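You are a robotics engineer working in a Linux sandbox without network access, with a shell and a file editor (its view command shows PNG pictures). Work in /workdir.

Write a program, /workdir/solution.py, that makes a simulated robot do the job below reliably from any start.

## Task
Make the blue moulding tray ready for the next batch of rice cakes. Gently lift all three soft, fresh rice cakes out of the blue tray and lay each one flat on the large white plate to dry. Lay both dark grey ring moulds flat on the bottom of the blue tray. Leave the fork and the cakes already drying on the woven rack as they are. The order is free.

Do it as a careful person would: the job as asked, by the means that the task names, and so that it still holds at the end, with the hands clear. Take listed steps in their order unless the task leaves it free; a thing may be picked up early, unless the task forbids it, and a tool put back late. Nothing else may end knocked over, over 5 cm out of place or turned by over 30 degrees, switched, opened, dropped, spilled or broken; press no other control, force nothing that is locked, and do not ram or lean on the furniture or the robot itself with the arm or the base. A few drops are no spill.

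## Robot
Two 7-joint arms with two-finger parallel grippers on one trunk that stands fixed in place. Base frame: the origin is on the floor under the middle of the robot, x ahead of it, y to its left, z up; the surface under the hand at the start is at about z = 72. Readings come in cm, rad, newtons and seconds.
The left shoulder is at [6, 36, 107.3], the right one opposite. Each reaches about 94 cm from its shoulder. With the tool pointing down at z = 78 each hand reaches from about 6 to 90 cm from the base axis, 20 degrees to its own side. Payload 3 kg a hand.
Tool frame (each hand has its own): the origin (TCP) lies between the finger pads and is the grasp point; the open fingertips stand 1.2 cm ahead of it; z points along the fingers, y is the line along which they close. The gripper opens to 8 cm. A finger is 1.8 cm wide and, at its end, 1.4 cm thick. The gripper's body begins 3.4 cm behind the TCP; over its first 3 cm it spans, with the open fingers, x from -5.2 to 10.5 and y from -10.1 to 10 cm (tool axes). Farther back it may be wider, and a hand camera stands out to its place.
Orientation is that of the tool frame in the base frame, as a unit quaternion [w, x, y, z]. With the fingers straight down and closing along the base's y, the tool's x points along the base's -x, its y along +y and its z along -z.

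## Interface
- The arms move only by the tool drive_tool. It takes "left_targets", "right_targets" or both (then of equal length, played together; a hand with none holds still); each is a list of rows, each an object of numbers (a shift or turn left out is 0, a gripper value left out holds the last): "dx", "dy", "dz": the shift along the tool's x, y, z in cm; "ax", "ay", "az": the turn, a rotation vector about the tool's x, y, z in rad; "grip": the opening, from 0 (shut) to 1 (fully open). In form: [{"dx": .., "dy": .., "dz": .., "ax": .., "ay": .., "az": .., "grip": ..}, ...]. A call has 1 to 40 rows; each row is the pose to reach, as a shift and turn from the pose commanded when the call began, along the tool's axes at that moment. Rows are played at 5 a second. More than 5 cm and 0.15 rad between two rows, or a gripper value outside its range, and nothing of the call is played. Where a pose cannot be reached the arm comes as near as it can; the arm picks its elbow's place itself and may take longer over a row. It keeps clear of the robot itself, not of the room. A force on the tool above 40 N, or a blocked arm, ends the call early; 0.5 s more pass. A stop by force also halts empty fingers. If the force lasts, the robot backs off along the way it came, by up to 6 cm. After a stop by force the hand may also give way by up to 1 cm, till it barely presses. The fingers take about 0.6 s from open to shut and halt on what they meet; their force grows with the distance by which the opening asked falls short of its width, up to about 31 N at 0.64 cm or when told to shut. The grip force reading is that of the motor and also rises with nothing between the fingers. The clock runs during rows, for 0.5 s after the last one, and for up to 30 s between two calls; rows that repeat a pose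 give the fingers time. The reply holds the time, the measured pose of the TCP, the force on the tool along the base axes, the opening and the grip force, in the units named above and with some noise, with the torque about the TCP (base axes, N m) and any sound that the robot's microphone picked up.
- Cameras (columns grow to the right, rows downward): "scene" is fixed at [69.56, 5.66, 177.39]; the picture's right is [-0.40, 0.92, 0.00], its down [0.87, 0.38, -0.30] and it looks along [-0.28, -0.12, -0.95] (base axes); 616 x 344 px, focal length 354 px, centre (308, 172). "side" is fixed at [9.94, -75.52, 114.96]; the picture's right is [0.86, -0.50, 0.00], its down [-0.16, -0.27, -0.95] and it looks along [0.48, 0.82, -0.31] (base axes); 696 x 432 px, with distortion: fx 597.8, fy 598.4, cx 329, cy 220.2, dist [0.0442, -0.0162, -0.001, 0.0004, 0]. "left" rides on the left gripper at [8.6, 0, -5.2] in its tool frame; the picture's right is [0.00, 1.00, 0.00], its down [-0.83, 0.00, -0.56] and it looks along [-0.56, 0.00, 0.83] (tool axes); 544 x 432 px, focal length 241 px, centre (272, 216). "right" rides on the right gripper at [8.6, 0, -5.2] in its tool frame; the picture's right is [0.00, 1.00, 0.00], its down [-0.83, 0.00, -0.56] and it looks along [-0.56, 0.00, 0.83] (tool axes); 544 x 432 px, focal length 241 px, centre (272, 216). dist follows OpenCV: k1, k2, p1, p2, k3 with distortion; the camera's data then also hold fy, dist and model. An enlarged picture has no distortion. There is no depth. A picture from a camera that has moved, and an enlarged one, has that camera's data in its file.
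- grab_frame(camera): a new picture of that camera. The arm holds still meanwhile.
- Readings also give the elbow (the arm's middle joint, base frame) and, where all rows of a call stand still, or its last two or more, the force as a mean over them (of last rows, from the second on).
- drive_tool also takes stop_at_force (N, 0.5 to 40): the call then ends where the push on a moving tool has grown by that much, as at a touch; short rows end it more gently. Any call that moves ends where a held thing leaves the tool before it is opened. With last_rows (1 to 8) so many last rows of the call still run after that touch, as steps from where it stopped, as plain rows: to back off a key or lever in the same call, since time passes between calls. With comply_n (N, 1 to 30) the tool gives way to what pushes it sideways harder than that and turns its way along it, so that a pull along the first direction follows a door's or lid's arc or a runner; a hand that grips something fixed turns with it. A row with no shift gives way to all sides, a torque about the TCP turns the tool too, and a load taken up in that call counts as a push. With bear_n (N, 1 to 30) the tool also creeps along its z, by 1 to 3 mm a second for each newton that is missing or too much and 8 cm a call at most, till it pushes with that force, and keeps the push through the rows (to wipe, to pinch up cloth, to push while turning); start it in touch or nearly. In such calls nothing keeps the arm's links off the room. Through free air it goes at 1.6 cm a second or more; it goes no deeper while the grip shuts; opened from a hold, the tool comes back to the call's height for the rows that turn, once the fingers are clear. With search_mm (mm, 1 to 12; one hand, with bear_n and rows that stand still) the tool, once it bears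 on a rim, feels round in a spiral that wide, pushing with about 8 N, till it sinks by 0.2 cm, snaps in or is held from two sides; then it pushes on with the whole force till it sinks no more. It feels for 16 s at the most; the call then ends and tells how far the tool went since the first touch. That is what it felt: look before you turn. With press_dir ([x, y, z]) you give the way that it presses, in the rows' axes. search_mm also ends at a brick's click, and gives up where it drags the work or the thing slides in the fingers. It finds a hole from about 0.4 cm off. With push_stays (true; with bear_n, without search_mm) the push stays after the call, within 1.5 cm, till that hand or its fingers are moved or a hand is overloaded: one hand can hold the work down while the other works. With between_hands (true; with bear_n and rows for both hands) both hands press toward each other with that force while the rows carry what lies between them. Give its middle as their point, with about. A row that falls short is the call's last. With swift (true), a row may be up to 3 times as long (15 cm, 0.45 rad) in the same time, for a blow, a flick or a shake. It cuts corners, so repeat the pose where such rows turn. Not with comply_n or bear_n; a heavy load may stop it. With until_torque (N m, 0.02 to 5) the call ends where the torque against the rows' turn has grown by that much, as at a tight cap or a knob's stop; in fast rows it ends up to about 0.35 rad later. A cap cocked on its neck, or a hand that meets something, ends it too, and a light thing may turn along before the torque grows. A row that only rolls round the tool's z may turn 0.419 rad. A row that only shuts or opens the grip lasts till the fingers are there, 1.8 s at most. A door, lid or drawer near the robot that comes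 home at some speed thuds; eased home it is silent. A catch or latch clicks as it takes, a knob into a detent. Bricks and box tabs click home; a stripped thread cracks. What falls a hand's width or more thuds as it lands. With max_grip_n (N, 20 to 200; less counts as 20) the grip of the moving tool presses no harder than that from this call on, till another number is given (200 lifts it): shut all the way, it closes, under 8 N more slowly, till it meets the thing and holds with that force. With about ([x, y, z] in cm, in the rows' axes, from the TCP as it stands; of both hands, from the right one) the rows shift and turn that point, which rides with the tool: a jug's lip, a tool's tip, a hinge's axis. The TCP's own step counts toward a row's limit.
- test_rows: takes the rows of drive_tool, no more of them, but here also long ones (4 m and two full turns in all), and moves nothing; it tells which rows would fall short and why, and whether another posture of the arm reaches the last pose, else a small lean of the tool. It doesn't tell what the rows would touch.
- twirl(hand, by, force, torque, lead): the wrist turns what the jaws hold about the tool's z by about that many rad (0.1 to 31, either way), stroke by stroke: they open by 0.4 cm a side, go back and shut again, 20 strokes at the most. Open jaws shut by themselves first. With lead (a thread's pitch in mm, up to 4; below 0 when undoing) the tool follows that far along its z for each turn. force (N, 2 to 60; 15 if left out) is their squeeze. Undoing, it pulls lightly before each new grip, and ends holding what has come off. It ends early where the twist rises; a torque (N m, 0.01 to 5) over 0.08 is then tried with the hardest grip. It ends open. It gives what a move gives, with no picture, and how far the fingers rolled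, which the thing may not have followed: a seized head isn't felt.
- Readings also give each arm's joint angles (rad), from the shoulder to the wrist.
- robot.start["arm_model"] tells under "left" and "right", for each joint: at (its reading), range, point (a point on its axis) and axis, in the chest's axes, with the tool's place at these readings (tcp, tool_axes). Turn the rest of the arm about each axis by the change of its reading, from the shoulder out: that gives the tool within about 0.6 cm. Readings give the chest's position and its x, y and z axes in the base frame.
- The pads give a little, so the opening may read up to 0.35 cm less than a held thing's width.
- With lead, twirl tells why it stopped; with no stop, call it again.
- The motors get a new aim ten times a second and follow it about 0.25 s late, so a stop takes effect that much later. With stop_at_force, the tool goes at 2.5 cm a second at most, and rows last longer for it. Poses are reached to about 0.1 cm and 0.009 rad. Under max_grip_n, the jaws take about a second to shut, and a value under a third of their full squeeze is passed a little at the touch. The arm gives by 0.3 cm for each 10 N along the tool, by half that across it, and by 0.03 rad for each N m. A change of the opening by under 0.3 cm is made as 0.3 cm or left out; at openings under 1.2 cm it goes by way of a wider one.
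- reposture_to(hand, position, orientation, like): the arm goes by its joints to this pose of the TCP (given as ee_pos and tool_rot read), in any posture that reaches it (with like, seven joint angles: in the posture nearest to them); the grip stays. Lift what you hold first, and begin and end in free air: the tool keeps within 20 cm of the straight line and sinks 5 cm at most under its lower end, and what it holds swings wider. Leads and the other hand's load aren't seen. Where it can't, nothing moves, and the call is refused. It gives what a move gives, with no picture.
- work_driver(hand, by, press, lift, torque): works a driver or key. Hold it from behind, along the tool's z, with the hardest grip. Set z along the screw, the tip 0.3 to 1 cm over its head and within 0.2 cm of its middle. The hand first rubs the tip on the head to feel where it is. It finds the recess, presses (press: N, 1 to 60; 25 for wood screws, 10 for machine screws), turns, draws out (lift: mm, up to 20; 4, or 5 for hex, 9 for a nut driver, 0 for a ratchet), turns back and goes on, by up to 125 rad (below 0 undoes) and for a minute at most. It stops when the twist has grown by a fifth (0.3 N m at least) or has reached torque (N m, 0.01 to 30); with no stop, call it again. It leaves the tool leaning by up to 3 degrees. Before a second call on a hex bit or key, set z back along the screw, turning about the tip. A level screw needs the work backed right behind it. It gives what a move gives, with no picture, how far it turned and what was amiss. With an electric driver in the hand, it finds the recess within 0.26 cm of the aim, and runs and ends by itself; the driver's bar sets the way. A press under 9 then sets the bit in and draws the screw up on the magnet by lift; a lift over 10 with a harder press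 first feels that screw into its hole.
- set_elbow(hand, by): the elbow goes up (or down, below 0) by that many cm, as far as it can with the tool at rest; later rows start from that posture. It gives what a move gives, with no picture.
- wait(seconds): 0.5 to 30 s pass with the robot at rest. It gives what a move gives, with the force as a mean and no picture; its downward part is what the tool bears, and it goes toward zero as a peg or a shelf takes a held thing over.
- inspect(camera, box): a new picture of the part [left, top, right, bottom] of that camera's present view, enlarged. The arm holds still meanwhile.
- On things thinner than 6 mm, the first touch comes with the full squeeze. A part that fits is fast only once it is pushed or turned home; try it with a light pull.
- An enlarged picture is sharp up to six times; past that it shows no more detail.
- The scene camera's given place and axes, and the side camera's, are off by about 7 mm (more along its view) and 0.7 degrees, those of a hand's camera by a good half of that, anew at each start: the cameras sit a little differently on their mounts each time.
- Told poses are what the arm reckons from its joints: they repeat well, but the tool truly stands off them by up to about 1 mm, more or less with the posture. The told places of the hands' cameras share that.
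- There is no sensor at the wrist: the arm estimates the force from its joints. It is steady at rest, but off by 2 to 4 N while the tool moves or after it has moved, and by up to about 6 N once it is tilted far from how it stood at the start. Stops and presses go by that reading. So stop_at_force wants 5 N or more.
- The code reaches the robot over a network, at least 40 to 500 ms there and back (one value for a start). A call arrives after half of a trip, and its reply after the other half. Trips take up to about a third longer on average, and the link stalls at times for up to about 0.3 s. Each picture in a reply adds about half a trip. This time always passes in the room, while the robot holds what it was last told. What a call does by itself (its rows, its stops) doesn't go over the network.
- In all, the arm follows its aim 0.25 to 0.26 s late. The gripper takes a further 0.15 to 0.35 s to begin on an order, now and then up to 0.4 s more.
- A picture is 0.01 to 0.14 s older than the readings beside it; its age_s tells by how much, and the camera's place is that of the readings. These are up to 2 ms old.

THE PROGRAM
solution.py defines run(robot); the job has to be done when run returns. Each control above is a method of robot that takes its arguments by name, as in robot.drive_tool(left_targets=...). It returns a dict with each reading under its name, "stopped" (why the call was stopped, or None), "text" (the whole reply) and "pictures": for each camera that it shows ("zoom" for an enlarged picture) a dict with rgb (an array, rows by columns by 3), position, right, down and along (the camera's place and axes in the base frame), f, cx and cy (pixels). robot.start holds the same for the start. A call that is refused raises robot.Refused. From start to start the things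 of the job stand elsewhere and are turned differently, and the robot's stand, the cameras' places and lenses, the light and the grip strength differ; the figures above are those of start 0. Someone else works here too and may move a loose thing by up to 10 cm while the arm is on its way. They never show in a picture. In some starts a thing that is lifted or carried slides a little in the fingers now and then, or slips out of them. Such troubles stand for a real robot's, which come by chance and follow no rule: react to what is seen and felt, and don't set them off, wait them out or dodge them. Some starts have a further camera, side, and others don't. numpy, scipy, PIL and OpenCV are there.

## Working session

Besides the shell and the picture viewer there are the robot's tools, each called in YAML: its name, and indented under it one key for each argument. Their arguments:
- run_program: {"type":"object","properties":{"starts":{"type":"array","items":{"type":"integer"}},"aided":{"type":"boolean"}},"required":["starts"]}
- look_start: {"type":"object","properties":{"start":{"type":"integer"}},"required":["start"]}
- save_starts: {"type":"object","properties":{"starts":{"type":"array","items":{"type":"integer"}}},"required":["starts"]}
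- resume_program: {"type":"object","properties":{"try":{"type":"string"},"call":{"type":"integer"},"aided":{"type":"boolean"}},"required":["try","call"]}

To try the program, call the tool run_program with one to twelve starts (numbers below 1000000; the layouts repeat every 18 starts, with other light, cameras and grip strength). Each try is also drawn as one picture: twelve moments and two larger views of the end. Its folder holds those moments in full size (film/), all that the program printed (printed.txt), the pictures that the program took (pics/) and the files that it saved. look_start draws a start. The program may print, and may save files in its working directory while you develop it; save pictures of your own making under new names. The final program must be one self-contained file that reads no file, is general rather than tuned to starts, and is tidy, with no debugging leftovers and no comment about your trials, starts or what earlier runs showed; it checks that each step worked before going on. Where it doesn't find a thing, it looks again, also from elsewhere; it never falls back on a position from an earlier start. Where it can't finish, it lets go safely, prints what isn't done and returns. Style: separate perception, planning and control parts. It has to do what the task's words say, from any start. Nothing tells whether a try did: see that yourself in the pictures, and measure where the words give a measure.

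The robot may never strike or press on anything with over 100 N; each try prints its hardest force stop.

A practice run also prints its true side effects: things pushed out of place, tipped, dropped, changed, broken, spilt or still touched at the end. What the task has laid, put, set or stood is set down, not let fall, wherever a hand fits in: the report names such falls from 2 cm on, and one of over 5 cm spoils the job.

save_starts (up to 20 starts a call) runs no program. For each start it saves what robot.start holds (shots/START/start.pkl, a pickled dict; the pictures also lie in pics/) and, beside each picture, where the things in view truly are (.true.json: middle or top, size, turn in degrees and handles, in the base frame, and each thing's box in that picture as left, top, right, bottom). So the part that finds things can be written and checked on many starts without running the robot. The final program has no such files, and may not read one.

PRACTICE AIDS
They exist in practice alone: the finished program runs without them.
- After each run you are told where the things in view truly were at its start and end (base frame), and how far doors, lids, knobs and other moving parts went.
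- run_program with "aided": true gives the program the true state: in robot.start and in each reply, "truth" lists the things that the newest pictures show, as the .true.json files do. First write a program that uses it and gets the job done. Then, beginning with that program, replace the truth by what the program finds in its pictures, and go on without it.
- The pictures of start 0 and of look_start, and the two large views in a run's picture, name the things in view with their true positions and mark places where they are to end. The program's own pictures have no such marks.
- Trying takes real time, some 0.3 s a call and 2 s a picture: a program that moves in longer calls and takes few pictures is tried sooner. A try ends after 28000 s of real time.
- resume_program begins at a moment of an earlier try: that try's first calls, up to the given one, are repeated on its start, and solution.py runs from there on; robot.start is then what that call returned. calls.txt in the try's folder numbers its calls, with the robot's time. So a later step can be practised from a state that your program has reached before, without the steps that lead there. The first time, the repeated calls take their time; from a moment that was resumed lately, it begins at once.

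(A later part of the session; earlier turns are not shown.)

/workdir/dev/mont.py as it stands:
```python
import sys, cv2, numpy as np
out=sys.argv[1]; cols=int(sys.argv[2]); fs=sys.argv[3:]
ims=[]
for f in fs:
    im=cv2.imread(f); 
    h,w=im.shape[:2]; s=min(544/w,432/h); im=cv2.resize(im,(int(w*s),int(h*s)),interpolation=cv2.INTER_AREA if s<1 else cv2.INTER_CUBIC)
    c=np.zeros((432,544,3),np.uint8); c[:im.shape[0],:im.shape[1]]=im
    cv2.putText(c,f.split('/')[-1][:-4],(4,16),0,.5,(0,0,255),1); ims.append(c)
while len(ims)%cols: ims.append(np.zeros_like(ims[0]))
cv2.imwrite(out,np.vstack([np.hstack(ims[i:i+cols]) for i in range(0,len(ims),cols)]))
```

```bash
cd /workdir && grep -n -E 'confirm_dish|PRINT' runs/006*/log.txt | cut -c1-170; cat dev/geo.py | head -50; cat dev/tp.py
```

```text
runs/006_start0/log.txt:34:   confirm_dish (False, Plate(xy=array([65.2 , -6.19]))) cpu 0.0
runs/006_start0/log.txt:40:   confirm_dish (True, Plate(xy=array([67.17, -0.45]))) cpu 0.0
runs/006_start0/log.txt:87:PRINT Looking again: the rice cake did not come up with the hand.
runs/006_start0/log.txt:115:   confirm_dish (True, Plate(xy=array([66.97, -0.61]))) cpu 0.0
runs/006_start0/log.txt:157:PRINT Looking again: the rice cake did not come up with the hand.
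runs/006_start0/log.txt:183:   confirm_dish (True, Plate(xy=array([67.24, -0.42]))) cpu 0.0
runs/006_start0/log.txt:227:PRINT Looking again: the rice cake did not come up with the hand.
runs/006_start0/log.txt:260:PRINT Looking again: the rice cake did not come up with the hand.
runs/006_start0/log.txt:294:PRINT Looking again: the rice cake did not come up with the hand.
runs/006_start0/log.txt:327:PRINT Looking again: the rice cake did not come up with the hand.
runs/006_start0/log.txt:355:   confirm_dish (False, Tray(xy=array([33.89,  1.93]), yaw=np.float64(1.58855593954066))) cpu 0.0
runs/006_start0/log.txt:363:   confirm_dish (False, Tray(xy=array([33.81,  1.92]), yaw=np.float64(1.5936293452105366))) cpu 0.0
runs/006_start0/log.txt:371:   confirm_dish (False, Tray(xy=array([33.78,  1.94]), yaw=np.float64(1.5924104124854759))) cpu 0.0
runs/006_start0/log.txt:379:   confirm_dish (False, Tray(xy=array([33.77,  1.98]), yaw=np.float64(1.59285010015141))) cpu 0.0
runs/006_start0/log.txt:387:   confirm_dish (False, Tray(xy=array([33.78,  1.92]), yaw=np.float64(1.5924769143337012))) cpu 0.0
runs/006_start0/log.txt:395:   confirm_dish (False, Tray(xy=array([33.79,  1.94]), yaw=np.float64(1.593412171618327))) cpu 0.0
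runs/006_start0/log.txt:407:PRINT Looking again: the ring mould could not be brought to the tray.
runs/006_start0/log.txt:436:   confirm_dish (False, Tray(xy=array([33.84,  1.88]), yaw=np.float64(1.5932472468266317))) cpu 0.0
runs/006_start0/log.txt:444:   confirm_dish (False, Tray(xy=array([33.82,  1.95]), yaw=np.float64(1.5950822891506502))) cpu 0.0
runs/006_start0/log.txt:452:   confirm_dish (False, Tray(xy=array([33.8 ,  1.92]), yaw=np.float64(1.5945182392985213))) cpu 0.0
runs/006_start0/log.txt:460:   confirm_dish (True, Tray(xy=array([33.9 ,  1.91]), yaw=np.float64(1.60268262246493))) cpu 0.0
runs/006_start0/log.txt:477:PRINT Looking again: no way to take a ring mould.
runs/006_start0/log.txt:501:   confirm_dish (True, Tray(xy=array([33.86,  1.76]), yaw=np.float64(1.582896696105316))) cpu 0.0
runs/006_start0/log.txt:517:PRINT Not done: a rice cake does not lie well in the plate.
runs/006_start19/log.txt:34:   confirm_dish (True, Plate(xy=array([ 75.55, -11.68]))) cpu 0.0
runs/006_start19/log.txt:72:   confirm_dish (False, Plate(xy=array([ 74.93, -11.36]))) cpu 0.0
runs/006_start19/log.txt:78:   confirm_dish (True, Plate(xy=array([ 75.76, -12.06]))) cpu 0.0
runs/006_start19/log.txt:120:PRINT Looking again: the rice cake did not come up with the hand.
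runs/006_start19/log.txt:153:PRINT Looking again: the rice cake did not come up with the hand.
runs/006_start19/log.txt:188:PRINT Looking again: the rice cake did not come up with the hand.
runs/006_start19/log.txt:221:PRINT Looking again: the rice cake did not come up with the hand.
runs/006_start19/log.txt:254:PRINT Looking again: the rice cake did not come up with the hand.
runs/006_start19/log.txt:287:PRINT Looking again: the rice cake did not come up with the hand.
runs/006_start19/log.txt:322:PRINT Looking again: the rice cake did not come up with the hand.
runs/006_start19/log.txt:350:   confirm_dish (True, Tray(xy=array([33.99, -7.53]), yaw=np.float64(1.5965965147804924))) cpu 0.0
runs/006_start19/log.txt:386:   confirm_dish (True, Tray(xy=array([34.14, -7.51]), yaw=np.float64(1.5925304777964022))) cpu 0.0
runs/006_start19/log.txt:402:PRINT Not done: a rice cake does not lie well in the plate.
runs/006_start23/log.txt:35:   confirm_dish (True, Plate(xy=array([ 90.5 , -12.16]))) cpu 0.0
runs/006_start23/log.txt:52:PRINT Looking again: no free place in reach for a rice cake.
runs/006_start23/log.txt:58:PRINT Looking again: no free place in reach for a rice cake.
runs/006_start23/log.txt:64:PRINT Looking again: no free place in reach for a rice cake.
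runs/006_start23/log.txt:70:PRINT Looking again: no free place in reach for a rice cake.
runs/006_start23/log.txt:76:PRINT Looking again: no free place in reach for a rice cake.
runs/006_start23/log.txt:82:PRINT Looking again: no free place in reach for a rice cake.
runs/006_start23/log.txt:88:PRINT Looking again: no free place in reach for a rice cake.
runs/006_start23/log.txt:94:PRINT Looking again: no free place in reach for a rice cake.
runs/006_start23/log.txt:122:   confirm_dish (False, Tray(xy=array([39.95, -9.15]), yaw=np.float64(1.5829728806039836))) cpu 0.0
runs/006_start23/log.txt:129:   confirm_dish (False, Tray(xy=array([39.81, -9.13]), yaw=np.float64(1.5866699621246572))) cpu 0.0
runs/006_start23/log.txt:136:   confirm_dish (False, Tray(xy=array([39.82, -9.15]), yaw=np.float64(1.5867008920244545))) cpu 0.0
runs/006_start23/log.txt:143:   confirm_dish (False, Tray(xy=array([39.82, -9.1 ]), yaw=np.float64(1.5864214785781163))) cpu 0.0
runs/006_start23/log.txt:150:   confirm_dish (False, Tray(xy=array([39.83, -9.14]), yaw=np.float64(1.5870565379821662))) cpu 0.0
runs/006_start23/log.txt:157:   confirm_dish (False, Tray(xy=array([39.8 , -9.12]), yaw=np.float64(1.5870880365007902))) cpu 0.0
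runs/006_start23/log.txt:168:PRINT Looking again: the ring mould could not be brought to the tray.
runs/006_start23/log.txt:197:   confirm_dish (True, Tray(xy=array([39.82, -9.26]), yaw=np.float64(1.5904024053038996))) cpu 0.0
runs/006_start23/log.txt:230:   confirm_dish (True, Tray(xy=array([39.53, -9.14]), yaw=np.float64(1.5975820044687543))) cpu 0.0
runs/006_start23/log.txt:239:PRINT Looking again: no free place in reach for a ring mould.
runs/006_start23/log.txt:263:   confirm_dish (True, Tray(xy=array([39.48, -9.16]), yaw=np.float64(1.596280879701949))) cpu 0.0
runs/006_start23/log.txt:283:PRINT Not done: a rice cake does not lie well in the plate; a rice cake does not lie well in the plate.
import pickle, numpy as np, cv2, json
def load(f,cam=None):
    r=pickle.load(open(f,'rb')); p=r['pictures']; return p[cam or list(p)[0]]
def loadpng(f):
    d=json.load(open(f[:-4]+'.json')); d={k:(np.array(v) if isinstance(v,list) else v) for k,v in d.items()}
    d['rgb']=cv2.imread(f)[:,:,::-1].copy(); return d
def proj(p,X):
    X=np.asarray(X,float)-p['position']; z=X@p['along']
    return np.stack([p['cx']+p['f']*(X@p['right'])/z,p['cy']+p.get('fy',p['f'])*(X@p['down'])/z],-1)
def back(p,uv,z):
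    uv=np.asarray(uv,float); d=p['along']+((uv[...,0:1]-p['cx'])/p['f'])*p['right']+((uv[...,1:2]-p['cy'])/p.get('fy',p['f']))*p['down']
    return p['position']+d*((z-p['position'][2])/d[...,2:3])
def ortho(p,x0,x1,y0,y1,z,res=.1):
    xs=np.arange(x0,x1,res); ys=np.arange(y0,y1,res)
    X,Y=np.meshgrid(xs,ys,indexing='ij'); P=np.stack([X,Y,np.full_like(X,z)],-1)
    uv=proj(p,P).astype(np.float32)-.5
    return cv2.remap(p['rgb'],uv[...,0],uv[...,1],cv2.INTER_LINEAR)
import sys,glob,time; sys.path.insert(0,'dev')
import geo,pickle,numpy as np
exec(''.join(open(f).read() for f in sorted(glob.glob('src/[a-e]_*.py'))))
np.set_printoptions(precision=2,suppress=True,linewidth=200)
err={}
def cmp(tag,found,truth):
    if not len(found): print('   none',tag); return
    for f in found:
        d=min((f-np.array(t[:2]) for t in truth),key=np.linalg.norm)
        if np.linalg.norm(d)>1: print('   FAR',tag,f,d)
        else: err.setdefault(tag,[]).append(d)
for d in sorted(glob.glob('runs/005_start*')):
    R={n:pickle.load(open(f'{d}/{n}.pkl','rb')) for n in ('rfar','rnear','rcake','rplate','lfar','lring0','lring1','lnear')}
    P={n:list(r['pictures'].values())[0] for n,r in R.items()}
    me={h:measure_mount_error(P[h+'far'],8.) for h in 'rl'}
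    V={n:View(p,me[n[0]][0],8.) for n,p in P.items()}
    T=lambda n,name:[t.get('centre',t.get('top')) for t in R[n]['truth'] if t['name']==name]
    print(d)
    for h in 'lr':
        t0=time.time(); sc=read_scene([V[h+'far'],V[h+'near']],None); t1=time.time()
        if missing(sc): print('  missing',missing(sc))
        cmp('tray',[sc.dishes['tray'].xy],T(h+'near','blue tray')); cmp('plate',[sc.dishes['plate'].xy],T(h+'far','dinner plate'))
        cmp('cake',[t.xy for t in sc.of_kind(CAKE)],T(h+'near','fresh rice cake')); cmp('ring',[t.xy for t in sc.of_kind(RING)],T(h+'far','ring mould'))
    t=track_tray(V['rcake'],sc.dishes['tray']); cmp('traytrack',[t.xy] if t else [],T('rcake','blue tray'))
    t=find_plate(V['rplate']); cmp('platelow',[t.xy] if t else [],T('rplate','dinner plate'))
    print('  clutter',{k:len(v) for k,v in sc.clutter.items()},'match',np.array([t.match for t in sc.things]),round(t1-t0,1))
    t0=time.time()
    for th in sc.things:
        side=nearer_side(th.xy,sc.dishes[th.kind.destination].xy)
        p,c=plan_grasp(sc,th,side,0,[]); print('   ',th.kind.name,side,p and p.position,p and p.angles,round(c,2))
    t1=time.time()
    try: p=plan_set_down(sc,CAKE,'right',(0,0,0),[]); print('    set',sc.dishes['plate'].xy,p.position,p.angles,round(t1-t0,1),round(time.time()-t1,1))
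    except StepFailed as e: print(e)
for k,v in err.items(): v=np.array(v); print(k,len(v),'mean',v.mean(0),'sd',v.std(0),'max',np.abs(v).max(0))
```

```bash
cd /workdir && sed -n '345,364p;462,480p' runs/006_start0/log.txt | cut -c1-260; sed -n '231,241p' runs/006_start23/log.txt | cut -c1-400; ls runs/006_start0/pics | grep png | tr '\n' ' '
```

```text
236 t 416.9 l 15 {'stop_at_force': 10} [68.98, 18.39, 74.59] [-1.06  0.    0.  ] F [0.0, 2.2, -1.7] w 7.41 0.0  
237 t 420.0 l 16 {'stop_at_force': 5} [69.05, 18.36, 73.19] [-1.05  0.    0.  ] F [-0.4, 1.0, 1.2] w 7.41 0.1 stopped in row 13 (left hand): the force on the tool changed by as much as was asked; the commanded pose now l 
238 t 421.4 l 4  [69.04, 18.35, 73.3] [-1.05  0.    0.  ] F [-1.4, 1.6, -0.3] w 7.41 0.1  
239 t 423.4 l 2 {'max_grip_n': 20} [69.03, 18.35, 73.29] [-1.05  0.    0.  ] F [-1.4, 1.6, -0.3] w 5.78 18.0  
240 LOOK left [('fresh', [69.1, -3.6, 73.3]), ('dinne', [67.5, -0.2, 73.2]), ('fresh', [39.9, -4.6, 72.8]), ('fresh', [69.4, 3.4, 73.3]), ('ring ', [57.8, 18.1, 72.6]), ('blue ', [33.9, 2.1, 72.3]), ('ring ', [68.9, 18.6, 72.6])]
241 t 425.5 l 7  [69.02, 18.39, 74.99] [-1.05  0.    0.  ] F [1.0, 1.5, 0.6] w 5.78 17.9  
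242 LOOK left [('fresh', [69.1, -3.6, 73.3]), ('dinne', [67.5, -0.2, 73.2]), ('fresh', [39.9, -4.6, 72.8]), ('fresh', [69.4, 3.4, 73.3]), ('ring ', [57.8, 18.1, 72.6]), ('blue ', [33.9, 2.1, 72.3]), ('ring ', [68.9, 18.6, 74.3])]
   plan_set_down Pose(position=array([29.05, -5.64, 73.99]), angles=array([-0.9 ,  0.  , -0.06])) cpu 0.1
243 t 432.8 l 32  [28.99, -5.49, 80.38] [-0.91 -0.01 -0.06] F [1.1, 1.2, -0.3] w 5.78 18.2  
244 LOOK left [('fresh', [69.1, -3.6, 73.3]), ('dinne', [67.5, -0.2, 73.2]), ('fresh', [39.9, -4.6, 72.8]), ('fresh', [69.4, 3.4, 73.3]), ('ring ', [57.8, 18.1, 72.6]), ('blue ', [33.9, 2.1, 72.3]), ('ring ', [28.7, -5.3, 79.7]), ('blue ', [33.9, 2.1, 74.6]), 
   confirm_dish (False, Tray(xy=array([33.89,  1.93]), yaw=np.float64(1.58855593954066))) cpu 0.0
245 t 435.3 l 9  [28.96, -5.45, 89.42] [-0.91 -0.   -0.06] F [0.4, 0.9, 0.1] w 5.78 18.6  
246 LOOK left [('fresh', [69.1, -3.6, 73.3]), ('dinne', [67.5, -0.2, 73.2]), ('fresh', [39.9, -4.6, 72.8]), ('fresh', [69.4, 3.4, 73.3]), ('ring ', [57.8, 18.1, 72.6]), ('blue ', [33.9, 2.1, 72.3]), ('ring ', [28.7, -5.3, 88.7]), ('blue ', [33.9, 2.1, 74.6]), 
247 t 439.4 l 17  [41.44, 7.05, 104.09] [-0.   -0.36 -0.  ] F [-0.1, 1.2, -0.2] w 5.78 18.2  
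248 LOOK left [('fresh', [69.1, -3.6, 73.3]), ('dinne', [67.5, -0.2, 73.2]), ('fresh', [39.9, -4.6, 72.8]), ('fresh', [69.4, 3.4, 73.3]), ('ring ', [57.8, 18.1, 72.6]), ('blue ', [33.9, 2.1, 72.3]), ('ring ', [40.9, 7.0, 103.5]), ('blue ', [33.9, 2.1, 74.6]), 
   plan_set_down Pose(position=array([29.01, -5.67, 73.99]), angles=array([-0.9 ,  0.  , -0.06])) cpu 0.1
249 t 444.3 l 20  [29.1, -5.75, 80.19] [-0.89  0.   -0.06] F [0.5, 2.5, -0.9] w 5.78 17.9  
250 LOOK left [('fresh', [69.1, -3.6, 73.3]), ('dinne', [67.5, -0.2, 73.2]), ('fresh', [39.9, -4.6, 72.8]), ('fresh', [69.4, 3.4, 73.3]), ('ring ', [57.8, 18.1, 72.6]), ('blue ', [33.9, 2.1, 72.3]), ('ring ', [28.8, -5.6, 79.5]), ('blue ', [33.9, 2.1, 74.6]), 
   confirm_dish (False, Tray(xy=array([33.81,  1.92]), yaw=np.float64(1.5936293452105366))) cpu 0.0
251 t 446.8 l 9  [29.1, -5.76, 89.26] [-0.9   0.   -0.06] F [-1.3, 0.6, -1.3] w 5.78 18.1  
   plan_set_down Pose(position=array([29.17, -5.72, 73.99]), angles=array([-0.75,  0.  , -0.06])) cpu 0.1
321 t 588.0 l 11  [29.25, -5.77, 80.39] [-0.75 -0.01 -0.06] F [0.4, 1.1, 0.6] w 5.78 18.3  
322 t 591.4 l 14 {'stop_at_force': 10} [29.15, -5.71, 75.12] [-0.75  0.   -0.06] F [0.6, 1.7, 0.1] w 5.78 18.5  
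323 t 594.7 l 16 {'stop_at_force': 5} [29.15, -5.69, 73.78] [-0.75  0.   -0.06] F [0.3, 0.9, 1.1] w 5.78 18.8 stopped in row 13 (left hand): the force on the tool changed by as much as was asked; the commanded pose now l 
324 t 595.9 l 2 {'max_grip_n': 20} [29.14, -5.7, 73.78] [-0.75  0.   -0.06] F [0.2, 0.8, 1.1] w 6.95 0.0  
325 t 598.2 l 9  [29.12, -5.67, 76.27] [-0.75  0.   -0.06] F [-0.3, 0.9, -0.1] w 6.95 0.2  
326 t 600.0 l 6  [29.11, -5.71, 80.33] [-0.75  0.   -0.06] F [0.1, 0.9, -1.3] w 6.95 0.0  
327 t 601.4 l 2 {'max_grip_n': 20} [29.12, -5.71, 80.32] [-0.75  0.   -0.06] F [0.2, 0.8, -1.2] w 7.98 0.1  
328 t 604.4 l 12  [41.42, -4.9, 104.15] [ 0.   -0.35 -0.  ] F [0.4, 0.8, -0.3] w 7.98 0.1  
329 LOOK left [('fresh', [69.1, -3.6, 73.3]), ('dinne', [67.5, -0.2, 73.2]), ('fresh', [39.9, -4.6, 72.8]), ('fresh', [69.4, 3.4, 73.3]), ('ring ', [57.8, 18.1, 72.6]), ('blue ', [33.9, 2.1, 72.3]), ('ring ', [28.8, -5.6, 72.9]), ('blue ', [33.9, 2.1, 74.6]), 
330 t 606.9 l 9  [63.05, -3.05, 105.83] [-0.  -0.1  0. ] F [0.2, 2.4, 0.4] w 7.98 0.1  
331 LOOK left [('fresh', [69.1, -3.6, 73.3]), ('dinne', [67.5, -0.2, 73.2]), ('fresh', [39.9, -4.6, 72.8]), ('fresh', [69.4, 3.4, 73.3]), ('ring ', [57.8, 18.1, 72.6]), ('blue ', [33.9, 2.1, 72.3]), ('ring ', [28.8, -5.6, 72.9]), ('steel', [38.3, -33.0, 66.6])
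   read_scene ({'tray': Tray(xy=array([33.81,  1.88]), yaw=np.float64(1.5937810820631915)), 'plate': Plate(xy=array([67.17, -0.19]))}, [('rice', 'tray', '[39.72 -4.86]', 1.0), ('rice', 'plate', '[69.33  2.45]', 0.88), ('rice', 'plate', '[68.8  -3.34]', 0.85), 
   plan_set_down Pose(position=array([38.7 ,  6.99, 73.7 ]), angles=array([0., 0., 0.])) cpu 0.1
   plan_grasp (None, inf) cpu 0.1
PRINT Looking again: no way to take a ring mould.
332 t 609.2 l 4  [63.16, -3.03, 105.95] [-0.  -0.1 -0. ] F [0.2, 1.2, -0.3] w 7.98 0.1  
333 LOOK left [('fresh', [69.1, -3.6, 73.3]), ('dinne', [67.5, -0.2, 73.2]), ('fresh', [39.9, -4.6, 72.8]), ('fresh', [69.4, 3.4, 73.3]), ('ring ', [57.8, 18.1, 72.6]), ('blue ', [33.9, 2.1, 72.3]), ('ring ', [28.8, -5.6, 72.9]), ('steel', [38.3, -33.0, 66.6])
334 t 611.8 l 9  [41.24, -4.98, 104.07] [ 0.   -0.34 -0.  ] F [-0.1, 1.5, -0.3] w 7.98 0.0  
   observe tray [] 859
148 t 265.2 l 13  [57.7, 11.83, 80.33] [-1.64  0.   -0.05] F [0.9, -0.2, 0.4] w 5.91 19.6  
149 t 268.5 l 14 {'stop_at_force': 10} [57.83, 11.83, 74.85] [-1.66 -0.01 -0.07] F [1.2, 0.7, 1.0] w 5.91 20.5  
150 t 271.7 l 16 {'stop_at_force': 5} [57.87, 11.8, 73.57] [-1.66 -0.   -0.06] F [0.1, 0.8, 0.8] w 5.91 19.7 stopped in row 13 (left hand): the force on the tool changed by as much as was asked; the commanded pose now l 
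151 t 272.9 l 2 {'max_grip_n': 20} [57.86, 11.8, 73.57] [-1.66 -0.   -0.06] F [0.1, 0.9, 1.0] w 7.0 0.0  
152 t 275.3 l 9  [57.8, 11.81, 76.09] [-1.66 -0.   -0.06] F [0.6, 0.7, -1.1] w 7.0 0.0  
153 t 277.0 l 6  [57.81, 11.78, 80.27] [-1.65 -0.   -0.06] F [0.2, 0.4, -0.3] w 7.0 0.1  
154 t 278.4 l 2 {'max_grip_n': 20} [57.81, 11.78, 80.27] [-1.65 -0.   -0.06] F [0.1, 0.4, -0.3] w 7.99 0.1  
PRINT Looking again: no free place in reach for a ring mould.
155 t 282.4 l 17  [63.12, -2.99, 105.97] [ 0.  -0.1  0. ] F [1.0, 1.5, -0.4] w 7.99 0.0  
156 LOOK left [('fresh', [40.1, -3.6, 73.1]), ('dinne', [90.6, -12.2, 73.4]), ('fresh', [33.9, -1.6, 73.0]), ('fresh', [87.8, -10.0, 73.5]), ('ring ', [57.9, 12.0, 72.6]), ('blue ', [39.7, -9.0, 72.4]), ('ring ', [34.4, -11.6, 73.1]), ('steel', [43.3, -38.0, 66.6]), ('blue ', [39.7, -9.0, 74.7]), ('fork', [43.2, -15.1, 73.1]), ('plain', [43.6, -38.8, 63.9])]
000_left.png 000_right.png 000_scene.png 000_side.png 003_right.png 006_right.png 009_right.png 018_right.png 020_right.png 023_right.png 025_right.png 037_right.png 039_right.png 042_right.png 051_right.png 053_right.png 057_right.png 059_right.png 068_right.png 070_right.png 074_right.png 083_right.png 085_right.png 088_right.png 099_right.png 102_right.png 104_right.png 112_right.png 115_right.png 118_right.png 120_right.png 128_right.png 131_right.png 133_right.png 141_right.png 143_right.png 146_right.png 156_right.png 158_right.png 161_right.png 169_right.png 171_right.png 174_right.png 176_right.png 184_right.png 186_right.png 188_right.png 196_right.png 198_right.png 202_right.png 204_right.png 213_right.png 215_right.png 217_right.png 225_right.png 227_right.png 230_right.png 232_right.png 240_right.png 242_right.png 244_right.png 252_right.png 254_right.png 257_right.png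 259_right.png 267_right.png 269_right.png 272_left.png 280_left.png 282_left.png 284_left.png 287_left.png 289_left.png 291_left.png 293_left.png 295_left.png 297_left.png 300_left.png 302_left.png 304_left.png 306_left.png 308_left.png 310_left.png 312_left.png 315_left.png 317_left.png 319_left.png 321_left.png 331_left.png 333_left.png 335_left.png 343_left.png 345_left.png 347_left.png 349_left.png 351_left.png 353_left.png 355_left.png 357_left.png 360_left.png 362_left.png 364_left.png 366_left.png 376_left.png 378_left.png 380_left.png 382_left.png 384_left.png 391_left.png 393_left.png 395_left.png 405_left.png 407_left.png 
```

```bash
cd /workdir/runs/006_start0/pics && python3 ../../../dev/mont.py ../../../dev/m.png 3 284_left.png 287_left.png 289_left.png 366_left.png 376_left.png 378_left.png 393_left.png 395_left.png 405_left.png
```

```text
(no output)
```

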